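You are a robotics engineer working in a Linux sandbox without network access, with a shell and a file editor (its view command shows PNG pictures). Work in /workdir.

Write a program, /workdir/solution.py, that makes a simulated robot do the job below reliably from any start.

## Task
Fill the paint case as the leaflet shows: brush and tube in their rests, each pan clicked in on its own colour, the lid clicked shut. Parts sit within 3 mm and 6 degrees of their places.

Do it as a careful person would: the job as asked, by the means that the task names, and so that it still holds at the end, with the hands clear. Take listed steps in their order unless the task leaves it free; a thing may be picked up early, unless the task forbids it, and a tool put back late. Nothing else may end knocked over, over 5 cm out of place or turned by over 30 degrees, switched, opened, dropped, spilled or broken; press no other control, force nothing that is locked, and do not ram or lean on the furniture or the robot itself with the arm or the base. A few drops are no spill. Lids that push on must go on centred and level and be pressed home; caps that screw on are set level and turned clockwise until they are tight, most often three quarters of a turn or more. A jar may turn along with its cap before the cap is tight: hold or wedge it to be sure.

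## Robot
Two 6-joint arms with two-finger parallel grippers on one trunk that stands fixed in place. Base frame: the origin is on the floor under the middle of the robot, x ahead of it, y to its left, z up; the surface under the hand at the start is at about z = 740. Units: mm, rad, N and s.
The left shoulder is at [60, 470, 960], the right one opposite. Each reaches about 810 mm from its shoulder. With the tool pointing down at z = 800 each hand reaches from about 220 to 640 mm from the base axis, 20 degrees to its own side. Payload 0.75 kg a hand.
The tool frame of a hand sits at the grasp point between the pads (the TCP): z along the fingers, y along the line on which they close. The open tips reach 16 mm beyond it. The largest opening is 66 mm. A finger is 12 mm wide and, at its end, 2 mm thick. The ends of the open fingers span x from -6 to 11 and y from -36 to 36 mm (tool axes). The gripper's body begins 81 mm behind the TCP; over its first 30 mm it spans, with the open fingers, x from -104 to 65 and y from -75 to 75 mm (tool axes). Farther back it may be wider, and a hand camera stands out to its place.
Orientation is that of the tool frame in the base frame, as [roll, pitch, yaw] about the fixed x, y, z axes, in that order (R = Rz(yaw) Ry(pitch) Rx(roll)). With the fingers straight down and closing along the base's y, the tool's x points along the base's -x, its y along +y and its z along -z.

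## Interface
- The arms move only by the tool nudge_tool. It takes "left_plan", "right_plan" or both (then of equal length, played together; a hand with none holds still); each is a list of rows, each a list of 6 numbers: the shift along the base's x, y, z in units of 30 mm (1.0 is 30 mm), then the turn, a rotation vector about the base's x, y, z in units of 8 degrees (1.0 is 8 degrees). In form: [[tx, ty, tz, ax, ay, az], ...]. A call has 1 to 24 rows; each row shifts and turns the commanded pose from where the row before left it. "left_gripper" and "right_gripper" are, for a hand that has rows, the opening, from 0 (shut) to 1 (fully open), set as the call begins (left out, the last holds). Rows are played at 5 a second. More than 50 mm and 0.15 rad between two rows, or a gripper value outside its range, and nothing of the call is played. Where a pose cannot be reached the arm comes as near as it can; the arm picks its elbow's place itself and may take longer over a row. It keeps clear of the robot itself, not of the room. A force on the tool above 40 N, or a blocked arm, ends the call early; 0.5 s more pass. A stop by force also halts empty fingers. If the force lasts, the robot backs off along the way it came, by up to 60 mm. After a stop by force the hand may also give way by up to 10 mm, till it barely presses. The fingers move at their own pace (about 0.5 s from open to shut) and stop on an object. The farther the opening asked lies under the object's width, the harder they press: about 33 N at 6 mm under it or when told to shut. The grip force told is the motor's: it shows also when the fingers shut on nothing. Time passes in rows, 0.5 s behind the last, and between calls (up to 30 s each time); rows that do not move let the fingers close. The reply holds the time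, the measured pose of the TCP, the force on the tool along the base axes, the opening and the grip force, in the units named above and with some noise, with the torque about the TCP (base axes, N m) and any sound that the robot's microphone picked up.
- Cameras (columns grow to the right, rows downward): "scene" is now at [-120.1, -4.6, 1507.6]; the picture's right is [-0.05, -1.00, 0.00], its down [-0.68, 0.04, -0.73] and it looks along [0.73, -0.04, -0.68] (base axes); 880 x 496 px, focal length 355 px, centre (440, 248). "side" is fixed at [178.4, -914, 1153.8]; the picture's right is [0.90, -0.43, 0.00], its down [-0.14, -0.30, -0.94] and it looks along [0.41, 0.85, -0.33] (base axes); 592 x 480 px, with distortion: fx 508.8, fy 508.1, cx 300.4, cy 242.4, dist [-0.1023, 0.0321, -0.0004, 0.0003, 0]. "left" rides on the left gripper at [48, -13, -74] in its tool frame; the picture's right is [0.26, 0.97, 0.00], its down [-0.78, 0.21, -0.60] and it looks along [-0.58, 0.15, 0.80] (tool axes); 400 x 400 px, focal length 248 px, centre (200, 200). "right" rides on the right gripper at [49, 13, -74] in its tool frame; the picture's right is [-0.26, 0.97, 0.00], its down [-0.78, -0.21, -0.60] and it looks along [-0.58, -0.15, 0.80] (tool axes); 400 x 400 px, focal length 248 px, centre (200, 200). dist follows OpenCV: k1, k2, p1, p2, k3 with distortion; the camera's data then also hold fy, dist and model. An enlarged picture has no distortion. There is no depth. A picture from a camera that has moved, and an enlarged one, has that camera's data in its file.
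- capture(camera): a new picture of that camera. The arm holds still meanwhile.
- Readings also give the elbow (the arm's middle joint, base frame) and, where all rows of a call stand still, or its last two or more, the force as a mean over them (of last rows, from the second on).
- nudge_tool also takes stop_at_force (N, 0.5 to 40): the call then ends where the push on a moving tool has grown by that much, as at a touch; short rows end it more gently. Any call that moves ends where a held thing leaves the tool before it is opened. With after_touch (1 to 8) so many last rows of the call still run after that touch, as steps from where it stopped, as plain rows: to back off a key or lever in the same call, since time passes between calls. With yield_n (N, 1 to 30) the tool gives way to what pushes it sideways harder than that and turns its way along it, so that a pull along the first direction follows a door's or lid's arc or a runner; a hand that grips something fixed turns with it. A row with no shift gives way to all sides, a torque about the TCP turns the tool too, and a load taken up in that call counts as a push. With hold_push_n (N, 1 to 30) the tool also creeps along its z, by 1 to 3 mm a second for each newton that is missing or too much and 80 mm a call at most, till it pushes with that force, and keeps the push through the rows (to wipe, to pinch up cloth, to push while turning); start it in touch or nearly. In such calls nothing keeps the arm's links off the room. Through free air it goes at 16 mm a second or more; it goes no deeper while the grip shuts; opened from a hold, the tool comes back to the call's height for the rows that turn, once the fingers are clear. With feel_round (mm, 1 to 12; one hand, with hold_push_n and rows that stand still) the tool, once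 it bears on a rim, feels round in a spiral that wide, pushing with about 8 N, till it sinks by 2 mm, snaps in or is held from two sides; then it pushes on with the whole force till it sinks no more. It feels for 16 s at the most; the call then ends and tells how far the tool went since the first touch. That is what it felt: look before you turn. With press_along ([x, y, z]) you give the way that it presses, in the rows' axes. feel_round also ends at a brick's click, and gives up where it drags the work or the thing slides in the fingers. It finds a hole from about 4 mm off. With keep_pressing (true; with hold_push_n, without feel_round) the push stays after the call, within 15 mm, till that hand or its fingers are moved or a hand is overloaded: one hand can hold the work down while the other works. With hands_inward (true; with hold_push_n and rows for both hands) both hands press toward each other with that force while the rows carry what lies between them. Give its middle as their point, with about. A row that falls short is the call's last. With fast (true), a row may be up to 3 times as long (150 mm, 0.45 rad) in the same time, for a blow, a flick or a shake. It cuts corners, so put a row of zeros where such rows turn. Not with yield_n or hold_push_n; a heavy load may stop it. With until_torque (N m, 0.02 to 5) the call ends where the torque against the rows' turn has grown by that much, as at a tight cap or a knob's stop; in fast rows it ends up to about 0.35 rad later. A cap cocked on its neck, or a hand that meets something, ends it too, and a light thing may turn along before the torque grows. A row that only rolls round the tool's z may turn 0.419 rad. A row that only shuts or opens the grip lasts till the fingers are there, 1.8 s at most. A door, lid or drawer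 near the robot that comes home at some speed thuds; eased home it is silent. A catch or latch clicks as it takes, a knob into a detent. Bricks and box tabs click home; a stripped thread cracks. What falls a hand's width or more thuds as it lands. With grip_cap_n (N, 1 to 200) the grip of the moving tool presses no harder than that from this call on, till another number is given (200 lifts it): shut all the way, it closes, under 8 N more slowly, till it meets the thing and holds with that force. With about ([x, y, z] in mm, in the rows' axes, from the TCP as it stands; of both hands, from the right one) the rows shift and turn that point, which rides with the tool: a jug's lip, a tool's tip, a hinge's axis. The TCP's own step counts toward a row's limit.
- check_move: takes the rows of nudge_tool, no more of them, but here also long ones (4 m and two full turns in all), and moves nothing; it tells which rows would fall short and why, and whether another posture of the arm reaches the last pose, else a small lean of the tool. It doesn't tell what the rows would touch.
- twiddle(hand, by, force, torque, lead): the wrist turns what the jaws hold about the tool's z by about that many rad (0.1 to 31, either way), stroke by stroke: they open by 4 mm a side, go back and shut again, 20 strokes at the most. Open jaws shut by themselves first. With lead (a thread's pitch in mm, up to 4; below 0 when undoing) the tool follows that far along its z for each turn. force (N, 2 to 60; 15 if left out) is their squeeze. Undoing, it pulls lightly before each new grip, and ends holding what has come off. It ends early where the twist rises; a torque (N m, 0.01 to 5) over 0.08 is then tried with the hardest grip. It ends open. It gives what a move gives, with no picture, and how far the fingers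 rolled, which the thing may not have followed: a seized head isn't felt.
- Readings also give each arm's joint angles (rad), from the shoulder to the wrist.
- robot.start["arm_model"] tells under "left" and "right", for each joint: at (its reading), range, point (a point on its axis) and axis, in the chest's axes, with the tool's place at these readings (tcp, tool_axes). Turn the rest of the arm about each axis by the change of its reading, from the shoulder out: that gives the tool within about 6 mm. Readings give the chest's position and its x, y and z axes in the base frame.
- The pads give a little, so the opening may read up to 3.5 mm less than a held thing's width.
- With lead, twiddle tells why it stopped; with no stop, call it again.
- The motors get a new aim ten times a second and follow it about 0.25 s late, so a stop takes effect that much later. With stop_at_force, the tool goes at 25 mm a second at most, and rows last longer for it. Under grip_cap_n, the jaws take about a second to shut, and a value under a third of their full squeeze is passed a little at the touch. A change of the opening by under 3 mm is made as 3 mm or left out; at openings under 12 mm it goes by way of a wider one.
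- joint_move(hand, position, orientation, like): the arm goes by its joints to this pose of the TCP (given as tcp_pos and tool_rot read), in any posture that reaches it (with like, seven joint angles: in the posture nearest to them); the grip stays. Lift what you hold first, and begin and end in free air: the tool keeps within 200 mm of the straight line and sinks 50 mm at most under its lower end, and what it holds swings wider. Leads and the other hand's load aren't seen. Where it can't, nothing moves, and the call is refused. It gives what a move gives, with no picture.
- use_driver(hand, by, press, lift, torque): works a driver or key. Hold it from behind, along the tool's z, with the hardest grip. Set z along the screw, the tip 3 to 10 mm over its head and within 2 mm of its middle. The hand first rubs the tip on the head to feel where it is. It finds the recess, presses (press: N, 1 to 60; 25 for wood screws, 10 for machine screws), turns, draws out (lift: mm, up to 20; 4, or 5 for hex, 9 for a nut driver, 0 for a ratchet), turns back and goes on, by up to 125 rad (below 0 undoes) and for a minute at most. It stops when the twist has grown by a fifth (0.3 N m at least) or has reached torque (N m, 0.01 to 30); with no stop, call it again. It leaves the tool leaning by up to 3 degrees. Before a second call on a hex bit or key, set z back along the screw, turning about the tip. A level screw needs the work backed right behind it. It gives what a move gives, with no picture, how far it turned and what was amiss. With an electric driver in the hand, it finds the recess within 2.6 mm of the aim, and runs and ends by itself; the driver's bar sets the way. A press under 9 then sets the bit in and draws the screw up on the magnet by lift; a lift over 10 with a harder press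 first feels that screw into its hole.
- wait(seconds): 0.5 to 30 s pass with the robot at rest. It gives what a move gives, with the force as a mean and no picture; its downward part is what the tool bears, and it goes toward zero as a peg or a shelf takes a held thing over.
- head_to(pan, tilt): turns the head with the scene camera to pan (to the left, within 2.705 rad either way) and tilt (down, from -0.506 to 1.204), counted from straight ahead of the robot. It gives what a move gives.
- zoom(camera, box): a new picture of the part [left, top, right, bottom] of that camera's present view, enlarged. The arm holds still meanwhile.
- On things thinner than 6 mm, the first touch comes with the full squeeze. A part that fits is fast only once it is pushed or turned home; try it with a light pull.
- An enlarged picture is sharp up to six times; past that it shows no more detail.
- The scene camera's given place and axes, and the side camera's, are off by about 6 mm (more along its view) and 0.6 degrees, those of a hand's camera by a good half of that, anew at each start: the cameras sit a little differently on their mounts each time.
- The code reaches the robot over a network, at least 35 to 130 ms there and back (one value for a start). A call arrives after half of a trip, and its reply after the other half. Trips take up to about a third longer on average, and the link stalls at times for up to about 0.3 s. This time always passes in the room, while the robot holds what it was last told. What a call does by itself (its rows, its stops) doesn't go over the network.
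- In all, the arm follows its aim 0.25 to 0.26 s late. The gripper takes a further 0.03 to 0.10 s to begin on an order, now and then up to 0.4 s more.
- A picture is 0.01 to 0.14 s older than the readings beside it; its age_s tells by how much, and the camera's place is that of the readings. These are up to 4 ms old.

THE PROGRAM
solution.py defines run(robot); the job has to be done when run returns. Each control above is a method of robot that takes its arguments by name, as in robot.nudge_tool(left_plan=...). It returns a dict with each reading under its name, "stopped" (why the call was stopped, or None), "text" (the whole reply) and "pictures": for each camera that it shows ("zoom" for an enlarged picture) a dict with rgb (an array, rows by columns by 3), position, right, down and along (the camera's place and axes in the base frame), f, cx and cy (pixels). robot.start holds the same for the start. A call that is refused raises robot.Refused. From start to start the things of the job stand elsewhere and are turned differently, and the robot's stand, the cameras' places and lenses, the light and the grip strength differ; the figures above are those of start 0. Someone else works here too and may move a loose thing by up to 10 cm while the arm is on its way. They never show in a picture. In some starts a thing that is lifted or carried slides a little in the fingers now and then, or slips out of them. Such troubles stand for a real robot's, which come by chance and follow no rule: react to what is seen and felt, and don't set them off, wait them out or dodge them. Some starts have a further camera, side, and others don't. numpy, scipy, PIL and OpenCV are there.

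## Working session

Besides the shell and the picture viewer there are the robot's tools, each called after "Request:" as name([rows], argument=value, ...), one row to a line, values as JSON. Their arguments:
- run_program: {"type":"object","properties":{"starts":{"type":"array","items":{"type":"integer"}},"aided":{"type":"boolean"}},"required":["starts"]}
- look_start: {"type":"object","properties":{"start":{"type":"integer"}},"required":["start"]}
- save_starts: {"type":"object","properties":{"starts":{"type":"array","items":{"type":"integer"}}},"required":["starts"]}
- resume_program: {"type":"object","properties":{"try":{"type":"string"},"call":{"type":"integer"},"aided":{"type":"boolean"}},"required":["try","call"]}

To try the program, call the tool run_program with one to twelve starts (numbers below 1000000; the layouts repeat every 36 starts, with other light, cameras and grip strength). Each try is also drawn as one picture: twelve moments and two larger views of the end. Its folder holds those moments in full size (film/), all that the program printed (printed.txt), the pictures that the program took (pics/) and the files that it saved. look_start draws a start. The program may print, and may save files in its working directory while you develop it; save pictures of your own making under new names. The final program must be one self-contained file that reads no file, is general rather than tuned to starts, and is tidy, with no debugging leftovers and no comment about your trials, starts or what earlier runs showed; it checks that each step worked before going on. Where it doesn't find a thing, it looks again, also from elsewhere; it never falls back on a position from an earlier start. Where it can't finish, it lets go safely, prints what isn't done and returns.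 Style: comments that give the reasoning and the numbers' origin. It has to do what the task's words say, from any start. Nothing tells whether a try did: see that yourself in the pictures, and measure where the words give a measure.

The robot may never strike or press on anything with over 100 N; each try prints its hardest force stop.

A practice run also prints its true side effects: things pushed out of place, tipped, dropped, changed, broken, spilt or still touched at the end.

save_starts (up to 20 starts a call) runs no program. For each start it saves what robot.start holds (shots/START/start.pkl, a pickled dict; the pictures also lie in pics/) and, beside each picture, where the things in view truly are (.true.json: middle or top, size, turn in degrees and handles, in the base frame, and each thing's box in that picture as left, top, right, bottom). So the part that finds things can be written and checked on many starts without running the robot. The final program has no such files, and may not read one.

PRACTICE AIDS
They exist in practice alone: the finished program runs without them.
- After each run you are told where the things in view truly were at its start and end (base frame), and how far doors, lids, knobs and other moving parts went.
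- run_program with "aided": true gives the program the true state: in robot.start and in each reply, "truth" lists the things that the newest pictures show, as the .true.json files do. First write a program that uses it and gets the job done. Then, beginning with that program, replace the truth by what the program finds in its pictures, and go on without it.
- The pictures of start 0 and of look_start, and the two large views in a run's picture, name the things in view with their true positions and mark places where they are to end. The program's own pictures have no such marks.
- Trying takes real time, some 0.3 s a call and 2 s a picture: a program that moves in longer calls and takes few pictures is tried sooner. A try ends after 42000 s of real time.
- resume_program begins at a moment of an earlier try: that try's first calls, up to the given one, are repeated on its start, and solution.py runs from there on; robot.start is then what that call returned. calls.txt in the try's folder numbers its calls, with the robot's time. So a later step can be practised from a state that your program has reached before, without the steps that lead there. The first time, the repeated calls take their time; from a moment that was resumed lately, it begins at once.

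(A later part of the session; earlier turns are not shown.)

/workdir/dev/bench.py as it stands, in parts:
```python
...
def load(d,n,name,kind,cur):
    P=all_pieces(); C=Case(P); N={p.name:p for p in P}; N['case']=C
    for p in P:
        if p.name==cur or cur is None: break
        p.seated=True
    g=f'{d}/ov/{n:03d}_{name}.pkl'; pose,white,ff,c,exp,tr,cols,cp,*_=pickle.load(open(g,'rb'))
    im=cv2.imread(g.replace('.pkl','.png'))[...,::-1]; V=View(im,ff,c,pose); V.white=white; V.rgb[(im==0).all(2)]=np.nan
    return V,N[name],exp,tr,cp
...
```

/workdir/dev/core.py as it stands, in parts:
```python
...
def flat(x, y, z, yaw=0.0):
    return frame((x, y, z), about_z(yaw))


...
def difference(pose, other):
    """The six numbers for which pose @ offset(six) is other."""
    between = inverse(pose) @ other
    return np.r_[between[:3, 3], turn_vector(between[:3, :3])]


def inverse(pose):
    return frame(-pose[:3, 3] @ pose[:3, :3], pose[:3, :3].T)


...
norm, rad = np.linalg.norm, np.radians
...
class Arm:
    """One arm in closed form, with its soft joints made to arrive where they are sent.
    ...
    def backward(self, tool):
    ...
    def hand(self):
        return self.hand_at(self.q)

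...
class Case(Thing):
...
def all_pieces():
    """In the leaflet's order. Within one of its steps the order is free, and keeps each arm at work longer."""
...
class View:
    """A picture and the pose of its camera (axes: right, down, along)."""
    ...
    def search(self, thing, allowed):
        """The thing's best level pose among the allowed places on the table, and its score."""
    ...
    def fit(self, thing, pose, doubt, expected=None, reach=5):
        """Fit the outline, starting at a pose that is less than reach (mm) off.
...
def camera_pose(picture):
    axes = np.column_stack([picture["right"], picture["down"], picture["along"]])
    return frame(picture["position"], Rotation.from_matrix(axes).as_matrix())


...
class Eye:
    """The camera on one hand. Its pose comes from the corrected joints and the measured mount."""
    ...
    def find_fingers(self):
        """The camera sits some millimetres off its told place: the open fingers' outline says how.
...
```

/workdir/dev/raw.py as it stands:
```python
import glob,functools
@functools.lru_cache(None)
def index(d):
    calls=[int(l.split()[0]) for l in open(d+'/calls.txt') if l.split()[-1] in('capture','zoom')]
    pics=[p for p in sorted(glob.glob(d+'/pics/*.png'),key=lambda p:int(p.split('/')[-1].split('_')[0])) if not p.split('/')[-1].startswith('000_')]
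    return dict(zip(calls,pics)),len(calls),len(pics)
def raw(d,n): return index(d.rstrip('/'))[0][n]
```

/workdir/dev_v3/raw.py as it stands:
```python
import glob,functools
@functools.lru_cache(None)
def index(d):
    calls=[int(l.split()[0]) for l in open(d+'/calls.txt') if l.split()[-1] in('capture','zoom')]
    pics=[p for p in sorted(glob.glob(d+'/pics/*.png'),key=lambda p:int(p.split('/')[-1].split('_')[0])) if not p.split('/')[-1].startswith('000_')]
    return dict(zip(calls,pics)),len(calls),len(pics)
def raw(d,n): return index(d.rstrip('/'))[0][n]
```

View /workdir/pics/a.png

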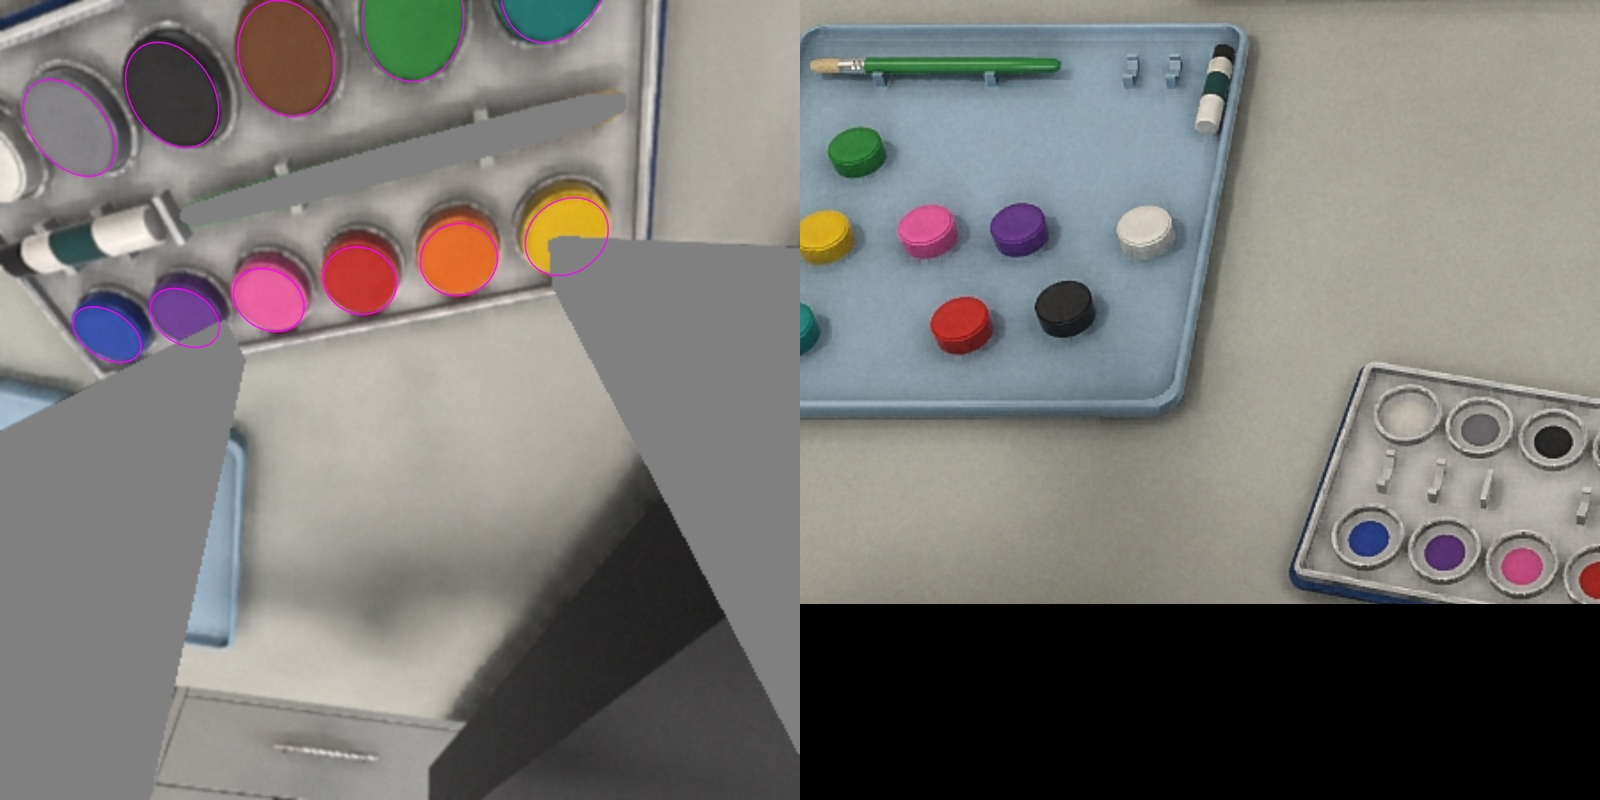

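```bash
cd /workdir; for s in 40 52 58 39 6 10 11 12 14 15; do echo "$s $(grep ' fingers ' runs/024_start$s/log.txt | grep -v Setback | cut -d' ' -f4- | tr '\n' ' ') | $(grep calib runs/024_start$s/log.txt | awk '{a[$1]=$3} END{for(k in a) printf "%s:%s ",k,a[k]}' | tr ' ' '\n' | sort -n | cut -d: -f2 | tr '\n' ' ' | cut -c1-100)"; done; for s in 40 58 39 6 10 11 12 14 15; do echo "start $s: lower T/F $(grep -c 'lower .* True' runs/024_start$s/log.txt) $(grep -c 'lower .* False' runs/024_start$s/log.txt)  push T/F $(grep -c 'push .* True' runs/024_start$s/log.txt) $(grep -c 'push .* False' runs/024_start$s/log.txt) FAR $(grep -c FAR runs/024_start$s/log.txt) $(grep '== put_in' runs/024_start$s/log.txt | awk '{print $4}' | uniq -d | tr '\n' ' ')"; done; grep -h "FAR" runs/024_start*/log.txt;  grep -h "inspect" runs/024_start*/log.txt | awk '$4>0.5' | cut -c1-120
```

```text
40 left [ 0.3 -2.9 -0. ] 0.65 right [ 1.6 -2.  -3.3] 0.63  | 0.3 0.4 0.6 0.7 0.6 0.7 0.8 0.8 0.6 0.7 0.8 0.7 
52 left [-0.9  1.2  1. ] 0.64 right [ 0.5 -1.   3.8] 0.69 left [-0.9  1.1  1.1] 0.62 right [ 0.5 -1.   3.7] 0.67  | 0.5 0.2 0.7 0.7 0.7 0.8 0.8 0.8 0.8 0.9 0.9 0.8 0.5 0.3 0.4 0.6 0.5 0.7 
58 left [1.  0.8 0.8] 0.66 right [ 5.2 -1.8 -2.8] 0.63  | 0.2 0.4 0.9 0.9 0.9 0.8 0.8 0.8 0.7 0.7 0.8 0.8 
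39 left [-2.2  1.5 -1.3] 0.68 right [-5.  -1.5  4. ] 0.64  | 0.5 0.5 0.5 0.6 0.8 0.9 0.9 1.0 1.0 1.2 1.2 1.2 
6 left [ 2.7 -1.7 -2.5] 0.62 right [ 0.  -1.   0.9] 0.62  | 0.1 0.5 1.0 1.0 1.0 1.0 1.0 1.0 0.9 1.0 1.0 1.1 
10 left [ 4.  -1.3 -5.1] 0.69 right [ 0.7 -0.9  3.2] 0.65  | 0.2 0.6 0.7 0.8 0.8 0.8 0.7 0.8 0.8 0.8 0.8 0.8 
11 left [ 2.1 -3.  -1.3] 0.62 right [-3.4  0.6  0.6] 0.65  | 0.3 0.7 0.8 0.9 1.0 1.1 1.2 1.2 1.2 1.4 1.6 1.6 
12 left [2.1 0.6 2.5] 0.66 right [ 1.9  1.9 -4.1] 0.63  | 0.6 0.6 1.1 1.1 1.1 1.1 1.1 1.1 1.3 1.3 1.3 1.4 
14 left [ 2.1 -5.4 -1.3] 0.7 right [0.6 4.4 3.1] 0.65 left [ 2.1 -5.4 -1.3] 0.69 right [0.7 4.5 2.9] 0.64  | 0.4 0.4 2.2 2.2 2.4 2.5 2.7 4.4 4.7 4.9 4.9 4.9 0.6 0.3 0.8 0.7 0.7 0.8 
15 left [ 2.5 -3.2 -5.4] 0.71 right [ 4.7  0.8 -8.4] 0.63  | 0.2 0.5 1.2 1.2 1.2 1.2 1.3 1.3 1.2 1.2 1.2 1.2 
start 40: lower T/F 15 0  push T/F 12 0 FAR 1 
start 58: lower T/F 16 3  push T/F 13 0 FAR 2 white 
start 39: lower T/F 15 0  push T/F 13 0 FAR 2 
start 6: lower T/F 16 0  push T/F 12 0 FAR 5 brush yellow 
start 10: lower T/F 16 0  push T/F 13 0 FAR 14 grey 
start 11: lower T/F 14 0  push T/F 12 0 FAR 4 purple 
start 12: lower T/F 22 2  push T/F 12 0 FAR 2 brush lid 
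start 14: lower T/F 16 0  push T/F 13 0 FAR 3 tube teal 
start 15: lower T/F 15 4  push T/F 12 0 FAR 1 brush 
10  FAR left [ 0.1  0.7 -9.1] room 0.12 [ 8.7 -9.2  2.1]
24  FAR right [2.9 0.5 5.6] room 0.2 [-5.5 -4.9  0.8]
29  FAR right [-2.6 -3.2 -6.7] room 0.12 [ 7.2  5.8 -2.7]
31  FAR right [2.8 0.  4.3] room 0.08 [-2.9 -2.3  1. ]
34  FAR right [ 5.4 -2.8 -1.5] room 0.38 [2.1 1.1 0.4]
61  FAR left [ 1.3 -0.4  5.4] room 0.27 [-7.   2.9  0.5]
99  FAR left [-0.6  0.7 -7.7] room 0.25 [ 5.7 -8.2 -2.7]
153  FAR left [ 2.7 -2.3  3.9] room 0.21 [ 2.6 -2.7  1.5]
361  FAR right [-0.8 -2.2 -6. ] room 0.23 [ 4.3  7.4 -1.3]
372  FAR right [2.1 0.8 6.2] room 0.13 [-6.  -2.5  1.3]
492  FAR right [-1.2 -1.5 -4.8] room 0.19 [-2.9 -2.6 -1.1]
493  FAR right [-0.9 -1.4 -5.2] room 0.19 [ 5.3  6.8 -1.9]
494  FAR right [-1.4 -1.1 -6.4] room 0.19 [ 5.   7.8 -1.1]
506  FAR right [2.4 2.6 3.7] room 0.21 [ 1.6  2.1 -0.1]
54  FAR left [-0.7  0.4 -5.4] room 0.24 [ 7.1 -4.4  0.1]
57  FAR left [ -3.3   1.5 -12.3] room 0.09 [ 5.5 -3.2 -1.1]
62  FAR left [ 0.4  2.1 -5. ] room 0.09 [ 3.6 -3.  -1.8]
211  FAR right [-19.7 -26.1 -66.7] room -0.18 [-2.5 -3.8 -1.2]
35  FAR right [-0.5 -0.8 -5.1] room 0.19 [4.1 8.6 0.9]
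73  FAR left [-1.2  2.5 -5.2] room 0.32 [ 0.2 -1.  -1.2]
104  FAR left [-0.4  0.5 -6.4] room 0.22 [ 7.1 -8.  -1.1]
106  FAR left [-13.7  14.5 -41.3] room -0.1 [ 6.7 -8.3 -0.5]
372  FAR left [-0.5 -0.1  6.6] room 0.12 [-2.4  5.4 -1.4]
228  FAR left [-0.7 -3.3  4.5] room 0.22 [ 1.8 -2.1  0.3]
170  FAR left [ -1.2   4.1 -16. ] room -0.01 [ 3.  -4.2 -2.3]
372  FAR right [1.3 2.8 4. ] room 0.27 [0.6 1.3 1.5]
316  FAR left [-0.7  0.3 -5.1] room 0.09 [ 6.6 -6.5  2.1]
75  FAR left [ 0.6 -3.1  8.8] room 0.06 [ 0.3 -0.3  0.2]
368  FAR right [-2.4 -1.5 -6.5] room 0.14 [10.6  3.4 -1.5]
15  FAR left [-1.1  1.3 -6.5] room 0.19 [ 0.1  0.1 -2. ]
49  FAR right [ -1.6  -2.6 -10. ] room -0.01 [-1.4 -1.5 -1.3]
267  FAR right [ -5.6  -6.7 -17.2] room -0.03 [ 1.8  2.5 -0.4]
470  FAR left [ 2.4 -3.   7. ] room 0.11 [-5.7  8.4  0.6]
479  FAR left [-19.5  30.5 -67.7] room -0.2 [ 0.6 -2.7 -1.3]
387  inspect grey 0.97 miss [ 1.  -2.7  4.1] true (array([0.3, 1.3, 2. ]), 0)
437  inspect tube 0.59 miss [ 0.3 -1.7  1.1] true (array([-0.5,  0. ,  0. ]), 0)
97  inspect brush 0.79 miss [ 2.2 -0.8  1.7] true (array([ 0.8, -0. ,  0. ]), 0)
346  inspect teal 0.55 miss [0.5 1.6 0.1] true (array([0.5, 0.1, 2. ]), 0)
470  inspect brush 0.55 miss [ 1.5 -0.6  1.4] true (array([0.9, 0.3, 0. ]), 0)
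497  inspect lid 1.28 miss [3.8 0.2 1.7] true (array([ 3. , -0.3,  3. ]), 1)
522  inspect lid 2.78 miss [8.3 0.3 1.2] true (array([7.1, 0.4, 2. ]), 1)
547  inspect lid 2.44 miss [7.3 0.4 1.5] true (array([6.1, 0.5, 2. ]), 1)
573  inspect lid 2.09 miss [6.2 0.6 1.5] true (array([5.1, 0.6, 2. ]), 1)
601  inspect lid 1.23 miss [3.6 0.7 0.6] true (array([ 3. , -0.3,  3. ]), 1)
629  inspect lid 2.64 miss [ 6.7 -4.2  0.7] true (array([ 5.6, -4.5,  5. ]), 5)
105  inspect tube 0.58 miss [1.6 0.7 1.1] true (array([ 1.8, -0.3,  0. ]), 15)
109  inspect brush 0.68 miss [ 1.9 -0.7  1.5] true (array([1.3, 0.1, 0. ]), 0)
362  inspect grey 0.72 miss [1.5 1.6 4. ] true (array([-0.8, -0.6,  2. ]), 0)
435  inspect white 0.92 miss [ 2.3  1.6 -1.1] true (array([0.6, 0.8, 2. ]), 0)
502  inspect brush 0.51 miss [ 1.5 -0.5  0.4] true (array([1.1, 0.3, 0. ]), 0)
121  inspect brush 0.62 miss [-1.8  0.5  0.9] true (array([-2. , -0.2,  0. ]), 22)
```

```bash
cd /workdir; f() { cut -c1-190 runs/024_start$1/log.txt | grep -v "off {\|calib\| move " | awk -v a=$2 -v b=$3 '$1>=a && $1<=b'; echo; }; f 12 471 548; f 12 630 668
```

```text
474  locate lid LYING share 0.99 n 125 moved [-1.5  2.6  1.9] [-0.  -0.  -0.4] at [ 563.2 -414.9  746. ] -178.6 true ([559.0, -413.0, 762.0], 2.0, 0)
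476  locate lid ENDWISE share 0.98 n 130 moved [-0.9 -1.  -1.2] [ 0.2 -0.1 -0.1] at [ 564.  -413.8  744.8] -178.7 true ([559.0, -413.0, 762.0], 2.0, 0)
477  settle right 0.5 [ 0.  -0.4 -0.3] F [-0.8  0.1 -0.1] lean 0 at [ 564.1 -413.7  787.3]
481  settle right 0.8 [ 0.2 -0.7 -0.2] F [ 2.3 -0.2 -0.8] lean 0 at [ 564.1 -413.7  771.3]
482  grip right 0 -> 13.3 F [-0.1 -0.1 -0.2]
485  locate lid HELD share 0.77 n 99 moved [ 1.1 -0.7 -3.2] [-0.   0.2  0.1] at [327.8  29.7 777.8] 94.0 true ([322.0, 30.0, 799.0], 95.0, 1)
485  locate case KNOWN share 0.76 n 156 moved [ 1.   1.4 -0.5] [ 0.  -0.   0.3] at [327.2  29.6 747.1] -85.4 true ([322.0, 31.0, 747.0], -85.0, 0)
489  settle right 1.5 [ 0.2 -0.  -1.4] F [ 4.   6.1 -2.2] lean 0 at [326.8  28.7 785.7]
491   press 3 [ 1.  -1.1 -0.5] [3.4 5.  8.2] 13.3
492   press 7 [ 1.  -1.2 -0.5] [1.2 1.4 7.6] 13.3
493  lower lid True [ 1.  -1.1 -0.4] [-0.3  0.6 -0.3]
494  grip right 20 -> 20.3 F [-0.7 -0.7 -0.9]
497  locate lid KNOWN share 0.80 n 101 moved [2.9 0.4 0.1] [-0.1  0.  -0.4] at [327.9  26.7 748.7] -85.9 true ([322.0, 28.0, 768.0], 96.0, 1)
497  locate case KNOWN share 0.70 n 202 moved [-0.9  0.2 -0.1] [-0.1 -0.2 -0.3] at [327.4  30.5 746.9] -85.7 true ([322.0, 31.0, 747.0], -85.0, 0)
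497  inspect lid 1.28 miss [3.8 0.2 1.7] true (array([ 3. , -0.3,  3. ]), 1)
497 == put_in lid t 868.5
499  locate lid LYING share 0.79 n 101 moved [-0.2  0.1  0.1] [-0.1  0.   0. ] at [327.9  26.9 748.8] -85.8 true ([322.0, 28.0, 768.0], 96.0, 1)
499  locate case KNOWN share 0.73 n 209 moved [-0.4  0.3 -0.2] [ 0. -0.  0.] at [327.6  30.9 746.7] -85.7 true ([322.0, 31.0, 747.0], -85.0, 0)
502  locate lid ENDWISE share 0.87 n 109 moved [-1.5 -0.6 -0.4] [ 0.  -0.1  0.7] at [327.2  28.4 748.4] -85.1 true ([322.0, 28.0, 768.0], 96.0, 1)
502  locate case KNOWN share 0.82 n 195 moved [ 1.5 -0.6  0.1] [0.1 0.1 0.4] at [327.1  29.4 746.9] -85.3 true ([322.0, 31.0, 747.0], -85.0, 0)
504  settle right 1.1 [-0.1  0.6 -1. ] F [ 0.6 -0.1 -0.8] lean 8 at [327.7  27.1 791.4]
507  settle right 0.9 [ 0.8 -0.5 -0. ] F [ 0.2 -0.2 -2.3] lean 8 at [327.4  29.2 775.5]
508  grip right 0 -> 13.3 F [-1.7 -3.3  0.3]
510  locate lid HELD share 0.74 n 89 moved [ 1.5 -1.  -2.5] [ 0.2 -0.  -0.1] at [327.7  29.3 779.3] 94.7 true ([323.0, 28.0, 801.0], 95.0, 1)
510  locate case KNOWN share 0.83 n 159 moved [-0.2 -0.5 -0.4] [0.1 0.1 0.1] at [326.7  29.5 746.5] -85.1 true ([322.0, 31.0, 747.0], -85.0, 0)
513  settle right 0.5 [-0.  -0.1 -0.5] F [-0.8 -0.7 -1.9] lean 8 at [325.9  27.3 785.4]
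515   press 3 [ 0.4 -1.9  0.4] [-1.4 -2.5  1.5] 13.3
516   press 7 [ 0.8 -2.4  0. ] [-0.1 -2.2  8.9] 13.3
517  lower lid True [ 1.  -3.   0.1] [ 2.6  3.2 -2. ]
518  grip right 20 -> 20.3 F [-0.1  0.  -1.1]
522  locate lid KNOWN share 0.79 n 100 moved [ 7.1  1.2 -0.1] [-0.1  0.  -0.7] at [328.4  22.5 747.9] -85.9 true ([323.0, 24.0, 767.0], 96.0, 1)
522  locate case KNOWN share 0.70 n 203 moved [-1.2  0.9  0.1] [-0.1 -0.2 -0.6] at [327.5  30.8 746.6] -85.7 true ([322.0, 31.0, 747.0], -85.0, 0)
522  inspect lid 2.78 miss [8.3 0.3 1.2] true (array([7.1, 0.4, 2. ]), 1)
522 == put_in lid t 908.0
524  locate lid LYING share 0.78 n 100 moved [-0.3 -0.   0.3] [-0.1  0.  -0. ] at [328.4  22.8 748.2] -85.9 true ([323.0, 24.0, 767.0], 96.0, 1)
524  locate case KNOWN share 0.68 n 193 moved [-0.2  0.1  0.2] [-0. -0. -0.] at [327.6  31.  746.7] -85.7 true ([322.0, 31.0, 747.0], -85.0, 0)
527  locate lid ENDWISE share 0.84 n 106 moved [-1.6 -0.3 -0.4] [ 0.1 -0.1  0.7] at [328.   24.4 747.7] -85.2 true ([323.0, 24.0, 767.0], 96.0, 1)
527  locate case KNOWN share 0.80 n 197 moved [ 1.5 -0.3  0.4] [0.1 0.1 0.4] at [327.4  29.5 747.2] -85.3 true ([322.0, 31.0, 747.0], -85.0, 0)
529  settle right 0.6 [ 0.1  0.4 -0.4] F [ 1.8  2.2 -0.3] lean 8 at [328.3  23.  790.8]
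531  settle right 1.0 [0.8 0.2 0.5] F [ 0.4  1.6 -0.5] lean 8 at [328.   25.1 774.9]
532  grip right 0 -> 13.3 F [-1.  -1.2  0.3]
534  locate lid HELD share 0.67 n 82 moved [ 1.6 -1.  -2.5] [ 0.1 -0.1 -0.2] at [327.5  29.2 781.1] 94.4 true ([322.0, 28.0, 803.0], 95.0, 1)
534  locate case KNOWN share 0.83 n 160 moved [ 0.1 -0.5 -0.3] [ 0.1  0.  -0. ] at [326.9  29.4 746.8] -85.3 true ([322.0, 31.0, 747.0], -85.0, 0)
538  settle right 0.5 [0.4 0.2 0.3] F [ 1.6  2.9 -0.9] lean 8 at [326.   28.7 786.1]
540   press 3 [-0.2 -1.3  1.4] [2.1 2.3 1. ] 13.3
541   press 7 [ 0.4 -1.9 -0. ] [-1.6 -3.8  7.5] 13.3
542  lower lid True [ 0.4 -2.  -0. ] [ 0.2  1.  -1.5]
543  grip right 20 -> 20.3 F [-0.3  0.4  0.7]
547  locate lid KNOWN share 0.79 n 100 moved [ 6.1  1.1 -0.1] [-0.1  0.  -0.6] at [328.5  23.4 748.3] -86.0 true ([323.0, 25.0, 767.0], 95.0, 1)
547  locate case KNOWN share 0.70 n 202 moved [-1.2  0.7 -0.1] [-0.  -0.1 -0.4] at [327.5  30.6 746.8] -85.8 true ([322.0, 31.0, 747.0], -85.0, 0)
547  inspect lid 2.44 miss [7.3 0.4 1.5] true (array([6.1, 0.5, 2. ]), 1)
547 == put_in lid t 947.3

631  locate lid LYING share 0.79 n 101 moved [ 0.3  0.2 -0. ] [ 0.   0.  -0.1] at [321.7  23.2 747.5] -86.9 true ([316.0, 25.0, 770.0], 95.0, 5)
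631  locate case KNOWN share 0.70 n 201 moved [0.4 0.  0.2] [ 0.  -0.1 -0.1] at [325.3  30.  746.9] -85.9 true ([320.0, 31.0, 747.0], -85.0, 0)
634  locate lid ENDWISE share 0.85 n 111 moved [-2.2 -1.2  1.3] [ 0.1 -0.1  0.8] at [320.4  25.3 748.8] -86.0 true ([316.0, 25.0, 770.0], 95.0, 5)
634  locate case KNOWN share 0.81 n 201 moved [ 0.6 -0.1 -0.3] [0.1 0.1 0.3] at [325.3  29.4 746.7] -85.6 true ([320.0, 31.0, 747.0], -85.0, 0)
635  settle right 1.1 [-0.4  0.4  1. ] F [-1.2 -2.2 -1. ] lean 8 at [320.4  24.  791.8]
639  settle right 2.2 [-1.8 -0.3 -1.2] F [-1.2 -3.2 -0.6] lean 8 at [320.3  26.1 775.9]
640  grip right 0 -> 13.5 F [-1.7 -2.   0.4]
642  locate lid HELD share 0.72 n 93 moved [-1.4 -1.2 -2.2] [ 0.3 -0.2  0.1] at [323.7  29.1 779.8] 94.3 true ([318.0, 31.0, 804.0], 95.0, 2)
642  locate case KNOWN share 0.84 n 169 moved [ 0.6 -0.1 -0.2] [0.  0.1 0.2] at [325.2  28.8 746.5] -85.4 true ([320.0, 31.0, 747.0], -85.0, 0)
646  settle right 2.0 [-1.2 -0.6 -1.5] F [ 0.1 -2.3 -0.7] lean 7 at [323.7  30.8 784.1]
648   press 3 [-0.4 -0.2 -0.2] [-0.6 -0.8  0.9] 13.3
649   press 7 [-0.7 -0.5 -1. ] [-0.7 -2.6  6.5] 13.3
650  lower lid True [-1.4 -0.3  0.4] [-0.2 -2.5 -0.5]
651  grip right 20 -> 20.3 F [-1.7 -3.7 -0.5]
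654  locate lid KNOWN share 0.79 n 99 moved [ 0.1 -0.8 -1.3] [-0.   0.  -0.5] at [324.4  28.6 746.7] -86.0 true ([319.0, 30.0, 766.0], 95.0, 0)
654  locate case KNOWN share 0.71 n 206 moved [-0.8 -0.6 -0.1] [-0.1 -0.1 -0.6] at [324.5  29.6 746.4] -86.0 true ([319.0, 30.0, 747.0], -85.0, 0)
654  inspect lid 0.32 miss [ 0.9 -0.1  0.3] true (array([-0.,  0.,  1.]), 0)
657  settle right 1.4 [-0.6  0.9 -0.9] F [ 1.1  0.8 -1.4] lean 6 at [324.2  33.4 793.7]
659   press 8 [-1.   0.3 -0.2] [ 1.7  1.6 12. ] 0.0
660   press 11 [-1.   0.4 -0.3] [-0.9 -2.7 14.3] 0.0
661   press 14 [-0.9  0.4 -0.3] [ 1.1  1.8 18.4] 0.0
662   press 17 [-1.   0.2 -0.4] [ 1.9  5.1 20.3] 0.0
663    REPLY nudge_tool None ['heard: snap']
663   press 20 [-0.4  0.3 -1.3] [ 1.5  2.5 22.8] 0.0
664  push lid True
665  grip right 7.0 -> 6.0 F [-2.3 -2.7 -0.8]
668 ## 668 The case is filled and shut.
```

```bash
cd /workdir; f() { cut -c1-190 runs/024_start$1/log.txt | grep -v "off {\| move " | awk -v a=$2 -v b=$3 '$1>=a && $1<=b'; echo; }; f 14 8 36; f 14 60 78 | grep calib | tail -1; grep -B3 -A2 "FAR.*room -0.[12]" runs/024_start*/log.txt | cut -c15-150
```

```text
8  fingers right [0.6 4.4 3.1] 0.65
11  calib 0.4 [array([-4.5,  0.4, -1. , -9.5, 17.3, -7.7]), array([ 0.,  0.,  0., -0., -0.,  0.])] [571.5 -62.8] [570.0, -67.0, 747.0]
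13  calib 0.4 [array([ -3.1,   0.6,  -1.3, -12.7,  19. ,  -4.1]), array([-0.,  0.,  0.,  0.,  0., -0.])] [571.6 -62.4] [570.0, -67.0, 747.0]
15  calib 2.2 [array([  9. ,  18.2, -31.1, -24.5,  33.6,  29. ]), array([-0., -0.,  0., -0., -0., -0.])] [569.9 -66.7] [570.0, -67.0, 747.0]
19  calib 2.2 [array([ 10.2,  18. , -30.9, -24.2,  33.6,  28.2]), array([ 2.6,  0.7,  0.4, -1.7,  1.1, 11.4])] [569.2 -67.3] [570.0, -67.0, 747.0]
21  calib 2.4 [array([ 11.2,  17.5, -30. , -21.5,  33.5,  19.6]), array([ 2.6, -6. , 11.9, -2.1, -2.8,  2.5])] [567.9 -68.3] [570.0, -67.0, 747.0]
23  calib 2.5 [array([  8.9,  17.3, -29.6, -19.9,  33.5,  14. ]), array([ 1.5, -3.4,  7.3, -3.2, -2.7,  1.2])] [568.8 -67.4] [570.0, -67.0, 747.0]
23  calib 2.5 [array([  8.9,  17.3, -29.6, -19.9,  33.5,  14. ]), array([ 1.5, -3.4,  7.3, -3.2, -2.7,  1.2])] [568.8 -67.4] [570.0, -67.0, 747.0]
23  slide ('right', array([44.5,  0.7,  3.2]), array([376.,  -6., 746.]), 19)
25  locate case KNOWN share 1.00 n 188 moved [-0.5 -0.2 -0. ] [-0.  -0.1 -0. ] at [568.4 -67.1 746. ] -70.9 true ([570.0, -67.0, 747.0], -72.0, 0)
26  settle right 0.7 [0.3 0.6 0. ] F [-0.3  0.2 -1.3] lean 15 at [ 579.7 -110.2  764.7]
30  settle right 2.0 [0.2 0.7 1.9] F [-3.1 -2.  -0.4] lean 15 at [ 583.6 -108.9  749.3]
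31  grip right 0 -> 2.3 F [-3.5 -2.   0.6]
34  grip right 14 -> 14.4 F [-3.4 -3.6 -0.6]
36  locate case KNOWN share 1.00 n 184 moved [ 1.1 -2.7  0.7] [ 0.2 -0.1 -0.5] at [377.9  -8.2 746.7] 18.5 true ([379.0, -7.0, 747.0], 18.0, 0)
36  slide None

76  calib 0.8 [array([ -1.3,   3.9,  -6.7,  -6.3,  18.9, -14.6]), array([  1.2,   2.5,   0.9,  -0.4,  -3. , -14.8])] [378.7  -6.5] [379.0, -7.0, 747.0]
11/log.txt-210  push blue True
11/log.txt-210 == put_in purple t 401.2
11/log.txt-210  move left 1.7 [409.8  39.7 751.8]
11/log.txt:211  FAR right [-19.7 -26.1 -66.7] room -0.18 [-2.5 -3.8 -1.2]
11/log.txt-215  locate purple LYING share 0.00 n 0 moved [ 0.3  1.  -0. ] [0. 0. 0.] at [561.5 221.6 750.9] 81.8 true ([568.0, 145.0, 75
11/log.txt-215  locate purple FALLEN share 0.00 n 0 moved [ 0.6  1.1 -0.4] [ 0.  -0.1 -0. ] at [561.5 221.9 750.5] 81.7 true ([568.0, 14

14/log.txt-105  inspect tube 0.58 miss [1.6 0.7 1.1] true (array([ 1.8, -0.3,  0. ]), 15)
14/log.txt-105 == put_in tube t 203.5
14/log.txt-105  move right 2.2 [457.6  20.  752.4]
14/log.txt:106  FAR left [-13.7  14.5 -41.3] room -0.1 [ 6.7 -8.3 -0.5]
14/log.txt-110  locate tube LYING share 0.75 n 66 moved [ 0.2 -2.1  0.3] [-0. -0.  0.] at [459.8  19.1 753.8] 17.6 true ([460.0, 19.0, 7
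14/log.txt-110  locate case KNOWN share 0.99 n 107 moved [-0.2 -2.1  2.1] [ 0.1 -0.1 -0. ] at [378.6  -7.2 745.8] 17.5 true ([379.0, -7.

6/log.txt-477    REPLY nudge_tool None ['heard: snap']
6/log.txt-477   press 11 [-0.2 -0.5 -0.4] [ 4.1 -4.7 15.8] 0.0
6/log.txt-478  push black True
6/log.txt:479  FAR left [-19.5  30.5 -67.7] room -0.2 [ 0.6 -2.7 -1.3]
6/log.txt-482  locate tube KNOWN share 0.83 n 74 moved [ 0.   0.2 -1.2] [0.  0.  0.1] at [455.5 -26.  755. ] -11.3 true ([452.0, -31.0, 
6/log.txt-482  locate case KNOWN share 0.75 n 118 moved [ 0.1  1.  -1.7] [-0.1  0.1  0.2] at [374.1  -8.8 746.1] -11.2 true ([370.0, -13
```

```bash
cd /workdir; python3 -c "
import cv2,numpy as np,sys
sys.path.insert(0,'dev')
from raw import raw
cv2.imwrite('pics/a.png',np.hstack([cv2.imread(raw('runs/024_start14',n)) for n in (11,13,15)]))
import json
for n in (11,13,15): print(json.load(open(raw('runs/024_start14',n)[:-4]+'.json')))
"; sed -n 9,17p runs/024_start14/calls.txt
```

```text
{'position': [448.0, 53.3, 998.5], 'right': [0.5346, 0.8376, -0.1128], 'down': [0.4518, -0.1704, 0.8758], 'along': [0.7143, -0.5191, -0.4694], 'f': 247.8, 'cx': 200.0, 'cy': 200.0, 'age_s': 0.128}
{'position': [463.6, 40.5, 941.7], 'right': [0.9032, 0.2791, 0.3262], 'down': [-0.1084, -0.587, 0.8023], 'along': [0.4154, -0.76, -0.4999], 'f': 247.8, 'cx': 200.0, 'cy': 200.0, 'age_s': 0.132}
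{'position': [465.8, 16.6, 987.7], 'right': [-0.2011, 0.8896, -0.4102], 'down': [0.654, 0.4337, 0.62], 'along': [0.7293, -0.1436, -0.6689], 'f': 247.8, 'cx': 200.0, 'cy': 200.0, 'age_s': 0.127}
9 11.4 s nudge_tool
10 12.4 s nudge_tool
11 12.4 s capture
12 15.9 s nudge_tool
13 16.0 s capture
14 21.8 s nudge_tool
15 21.9 s capture
16 23.4 s nudge_tool
17 26.1 s joint_move
```

View /workdir/pics/a.png

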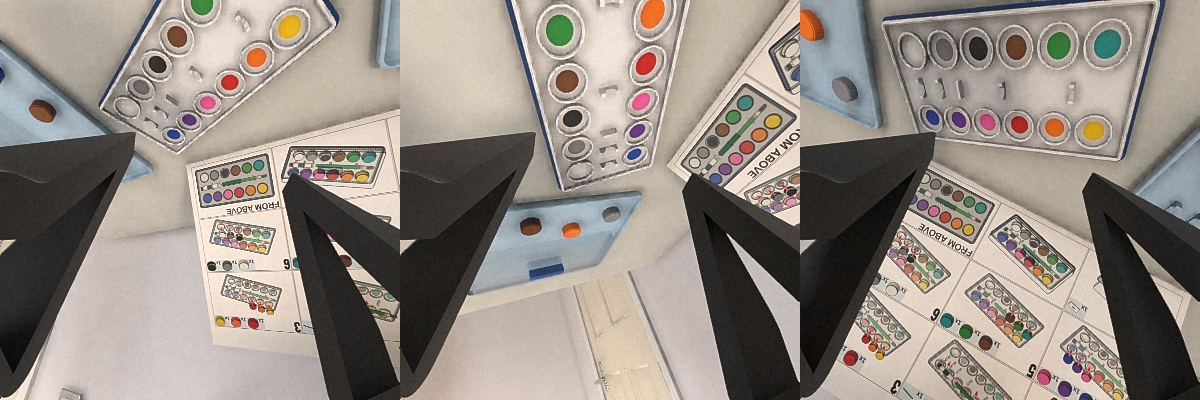

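```bash
cd /workdir/dev; cat > t42.py <<'E'
from core import *
from raw import raw
import pickle,json,glob
np.set_printoptions(precision=1,suppress=True,linewidth=160)
def pic(f):
    d=json.load(open(f[:-4]+'.json')); d['rgb']=cv2.imread(f)[...,::-1].copy(); return d
d='/workdir/runs/024_start14'
class Fake:
    def __init__(s,st): s.start=st
    def capture(s,camera): return {'pictures':{camera:pic(raw(d,7))}}
st=pickle.load(open(f'/workdir/shots/14/start.pkl','rb')); E=Eye(Arm(Fake(st),'left')); E.find_fingers()
E.arm.errors=np.array([ -1.3,   3.9,  -6.7,  -6.3,  18.9, -14.6])*1e-3
C=Case(all_pieces()); exp=flat(571,-64,746,rad(-72)); ims=[]
for n in 11,13,15:
    p=pic(raw(d,n)); E.arm.q=E.arm.backward(camera_pose(p)@inverse(E.told)); V=View(p['rgb'],p['f'],(p['cx'],p['cy']),E.arm.hand@E.mount); V.white=np.array([175,165,150.])
    pose,_=V.search(C,lambda q:norm(q-exp[:3,3],axis=1)<190)
    for start in pose,exp:
        r=V.fit(C,start,(30,30,15,.1,.1,.1),reach=8); e=difference(exp,r.pose); print(n,r.share.round(2),r.count,e[:3],np.degrees(e[3:]),E.arm.q)
E
python3 t42.py; grep FAR ../runs/024_start14/log.txt
```

```text
11 1.0 156 [ 1.5 -1.9 -0.1] [ 0.1 -0.2  0. ] [ 0.8  0.8  0.7  0.   1.1 -0. ]
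11 1.0 156 [ 1.5 -1.9 -0.1] [ 0.1 -0.2  0. ] [ 0.8  0.8  0.7  0.   1.1 -0. ]
13 1.0 155 [ 0.9 -1.4 -0.2] [ 0.  -0.1  0. ] [ 0.9  0.9  0.8 -0.2  1.  -0.6]
13 1.0 155 [ 0.9 -1.4 -0.2] [ 0.  -0.1  0. ] [ 0.9  0.9  0.8 -0.2  1.  -0.6]
15 1.0 189 [ 2.8 -1.   4.2] [ 0.4 -0.5  0.1] [0.7 1.  0.5 0.1 1.3 0.7]
15 1.0 189 [ 2.8 -1.   4.2] [ 0.4 -0.5  0.1] [0.7 1.  0.5 0.1 1.3 0.7]
104  FAR left [-0.4  0.5 -6.4] room 0.22 [ 7.1 -8.  -1.1]
106  FAR left [-13.7  14.5 -41.3] room -0.1 [ 6.7 -8.3 -0.5]
372  FAR left [-0.5 -0.1  6.6] room 0.12 [-2.4  5.4 -1.4]
```

```bash
cd /workdir; for s in 58 15; do grep -B8 "lower .* False" runs/024_start$s/log.txt | grep -v " move \|grip\|^--" | cut -c1-175 | head -42; echo; done
```

```text
63  settle left 2.3 [ 0.8  1.5 -1.6] F [ 3.8 -2.1 -0.6] lean 25 at [627.9 131.7 764.9]
64  settle left 0.8 [0.4 0.3 0.6] F [-1.6  0.7 -0.1] lean 25 at [631.5 126.  750.4]
68  locate case KNOWN share 1.00 n 97 moved [-0.   1.5 -0.1] [-0.  0.  0.] at [331.1 -56.5 745.9] -108.0 true ([334.0, -57.0, 747.0], -108.0, 0)
71  settle left 0.7 [ 0.6 -0.2  0.2] F [ 2.2 -5.9 -0.8] lean 21 at [ 305.4 -136.9  758.9]
75  FAR left [ 0.6 -3.1  8.8] room 0.06 [ 0.3 -0.3  0.2]
75  settle left 9.3 [ 0.6 -3.1  8.8] F [ 0.3 -0.3  0.2] lean 21 at [ 305.4 -136.9  750.4]
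75  lower tube False [ 0.6 -3.1  9.3] [ 0.3 -0.3  0.2]
401  settle left 1.1 [0.3 0.6 0.9] F [ 0.3  0.3 -0.7] lean 25 at [513.5 119.9 767.3]
403  settle left 1.0 [ 0.3 -0.1  1. ] F [ 0.6 -1.  -0.4] lean 25 at [518.4 115.3 752.8]
407  locate white HELD share 0.94 n 72 moved [0.8 0.3 0.6] [0. 0. 0.] at [ 266.7 -134.4  781.9] -108.4 true ([269.0, -135.0, 783.0], 161.0, 0)
407  locate case KNOWN share 0.65 n 65 moved [ 1.2 -0.8 -0.6] [-0.   0.1  1.4] at [328.9 -55.7 745.8] -106.9 true ([334.0, -56.0, 747.0], -108.0, 0)
411  settle left 0.7 [ 0.1 -0.3 -0.6] F [-0.2  0.4 -0.4] lean 25 at [ 265.9 -138.5  765.1]
413   press 3 [ 0.6 -1.5  4.5] [-1.   1.6  8.5] 28.5
414   press 7 [ 0.5 -1.4  4.4] [ 0.3 -2.8 11. ] 28.5
415  lower white False [ 1.1 -1.5  6. ] [ 1.8 -5.   0. ]
417  locate white HELD share 0.96 n 69 moved [-0.2 -0.1  0.2] [-0. -0. -0.] at [ 267.9 -134.7  779.5] -106.9 true ([271.0, -135.0, 781.0], 162.0, 0)
417  locate case KNOWN share 0.64 n 66 moved [-0.   0.4 -0.5] [ 0.1 -0.  -0. ] at [329.3 -55.8 745.3] -106.9 true ([334.0, -56.0, 747.0], -108.0, 0)
421  settle left 4.2 [ 0.   1.4 -4. ] F [-1.   0.  -0.3] lean 25 at [ 266.2 -138.8  764.3]
423   press 3 [ 1.4 -2.2  4.9] [ 0.1 -0.5 10.2] 28.5
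424   press 7 [ 1.4 -2.2  4.8] [-0.9  1.  13.8] 28.5
425  lower white False [ 1.9 -2.4  5.1] [-0.3  2.2  0.3]

114  locate case KNOWN share 0.99 n 147 moved [-0.5  0.9 -0. ] [-0.1  0.1  0. ] at [392.5   2.  746. ] -157.7 true ([391.0, 4.0, 747.0], -158.0, 0)
118  settle left 2.1 [-1.2 -1.2  1.3] F [-3.9  4.8 -0.4] lean 8 at [424.6  15.1 768.7]
122  settle left 2.8 [-0.2 -1.9  2.1] F [ 2.4 -4.9 -0.5] lean 8 at [426.7  16.  752.9]
125  locate case KNOWN share 1.00 n 141 moved [-0.1  0.6  0.1] [-0.1 -0.  -0.2] at [392.9   1.6 746.1] -157.9 true ([391.0, 3.0, 747.0], -158.0, 0)
129  settle left 0.9 [-0.9  0.3  0. ] F [-2.   2.7 -0.8] lean 8 at [428.6  16.1 760. ]
133  settle left 3.5 [-0.1 -1.2  3.3] F [-3.7  6.1  0.7] lean 8 at [428.6  16.1 751.5]
133  lower brush False [-0.1 -1.2  3.8] [-3.7  6.1  0.7]
186  settle left 2.4 [ 0.6 -1.4  1.8] F [ 1.3 -0.5 -0.8] lean 20 at [508.8 355.4 768.2]
190  settle left 3.1 [-2.5 -1.3  1.4] F [-0.7 -0.5 -0.5] lean 20 at [514.1 354.1 753.2]
194  locate yellow HELD share 0.88 n 57 moved [ 0.1  0.1 -0.3] [-0.1  0.  -0. ] at [489.1   2.2 780.2] -48.2 true ([488.0, 5.0, 781.0], 48.0, 0)
194  locate case KNOWN share 0.95 n 72 moved [ 0.3  1.2 -0.3] [-0.1  0.1  0.3] at [391.    0.9 745.5] -157.6 true ([390.0, 4.0, 747.0], -158.0, 0)
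198  settle left 3.0 [-2.7  0.3 -1.3] F [ 2.7 -3.  -1. ] lean 20 at [492.4   3.7 765.9]
200   press 3 [-1.5 -1.4  4.4] [-2.1  2.8  4.2] 28.0
201   press 7 [-1.4 -1.3  4.4] [ 1.1 -0.8 11.3] 28.0
202  lower yellow False [-1.8 -1.8  4.5] [ 3.8 -3.3 -1.5]
204  locate yellow HELD share 0.94 n 61 moved [ 0.4 -0.1 -0.3] [-0.1  0.2 -0. ] at [488.8   1.5 779.3] -47.8 true ([488.0, 4.0, 780.0], 48.0, 1)
204  locate case KNOWN share 0.96 n 74 moved [ 0.  -0.2  0.1] [-0.1  0.1  0. ] at [391.    1.  745.6] -157.6 true ([390.0, 4.0, 747.0], -158.0, 0)
208  settle left 3.6 [-3.4 -0.5 -0.9] F [-3.3  3.2 -2.1] lean 20 at [492.    4.3 766.5]
210   press 3 [-2.1 -2.4  3.8] [0.  0.4 6.1] 28.0
211   press 7 [-2.  -2.3  3.8] [ 2.9 -2.5 12.7] 28.0
212  lower yellow False [-2.7 -2.9  3.7] [ 4.6 -3.9 -1. ]
214  locate yellow HELD share 0.87 n 55 moved [-0.5 -0.2  0.2] [ 0.1 -0.2  0. ] at [487.2   3.9 779.5] -57.7 true ([487.0, 6.0, 780.0], 38.0, 1)
214  locate case KNOWN share 1.00 n 90 moved [ 0.1 -0.   0.2] [-0.1  0.1  0. ] at [390.8   1.  745.8] -157.5 true ([390.0, 4.0, 747.0], -158.0, 0)
218  settle left 3.7 [-3.2 -1.4 -1.1] F [ 2.3 -3.1 -0.3] lean 20 at [492.4   4.  766.5]
220   press 3 [-1.5 -3.   3.9] [ 2.9 -2.1  7.9] 28.0
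221   press 7 [-1.5 -2.8  3.9] [ 3.6 -2.9 12.5] 28.0
222  lower yellow False [-1.7 -2.9  3.8] [ 5.9 -5.8  0.5]
```

```bash
cd /workdir; awk '$1>=71 && $1<=84' runs/024_start58/log.txt | cut -c1-200; for s in 40 58 39 6 10 11 12 14 15; do python3 - $s <<'E'
import sys,re,numpy as np
L=[l.split() for l in open(f'/workdir/runs/024_start{sys.argv[1]}/log.txt') if ' settle ' in l]
print(sys.argv[1],*[f"{h} n={len(v)} med {np.median(v):.1f} p90 {np.percentile(v,90):.1f} >2: {(v>2).sum()}" for h in('left','right') for v in [np.array([float(w[3]) for w in L if w[2]==h])]],sep=' | ')
E
done
```

```text
71  settle left 0.7 [ 0.6 -0.2  0.2] F [ 2.2 -5.9 -0.8] lean 21 at [ 305.4 -136.9  758.9]
75  FAR left [ 0.6 -3.1  8.8] room 0.06 [ 0.3 -0.3  0.2]
75  settle left 9.3 [ 0.6 -3.1  8.8] F [ 0.3 -0.3  0.2] lean 21 at [ 305.4 -136.9  750.4]
75  lower tube False [ 0.6 -3.1  9.3] [ 0.3 -0.3  0.2]
77  locate case KNOWN share 0.99 n 103 moved [-0.2  0.3  0. ] [-0.  0.  0.] at [331.5 -56.5 745.9] -108.0 true ([334.0, -57.0, 747.0], -108.0, 0)
81  settle left 4.7 [ 0.3  1.8 -4.4] F [ 4.  -9.2 -2. ] lean 21 at [ 305.8 -136.8  758.8]
83  settle left 0.7 [-0.7 -0.   0. ] F [ 3.  -4.4 -0.7] lean 21 at [ 305.8 -136.8  750.3]
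83  lower tube True [-0.7 -0.   0.5] [ 3.  -4.4 -0.7]
84  grip left 21 -> 21.0 F [ 1.8 -2.5 -1. ]
40 | left n=41 med 0.9 p90 1.5 >2: 1 | right n=20 med 0.9 p90 1.8 >2: 2
58 | left n=43 med 1.1 p90 2.6 >2: 6 | right n=26 med 1.0 p90 1.8 >2: 1
39 | left n=40 med 1.1 p90 1.8 >2: 2 | right n=22 med 1.1 p90 2.0 >2: 2
6 | left n=43 med 0.9 p90 2.0 >2: 4 | right n=24 med 1.1 p90 2.1 >2: 3
10 | left n=40 med 1.1 p90 2.0 >2: 4 | right n=25 med 1.2 p90 2.6 >2: 6
11 | left n=40 med 1.0 p90 1.7 >2: 2 | right n=18 med 1.0 p90 1.4 >2: 0
12 | left n=45 med 1.1 p90 1.9 >2: 2 | right n=40 med 1.1 p90 2.3 >2: 7
14 | left n=40 med 1.2 p90 2.3 >2: 6 | right n=26 med 1.0 p90 1.5 >2: 0
15 | left n=47 med 1.4 p90 3.2 >2: 16 | right n=22 med 1.2 p90 2.0 >2: 2
```

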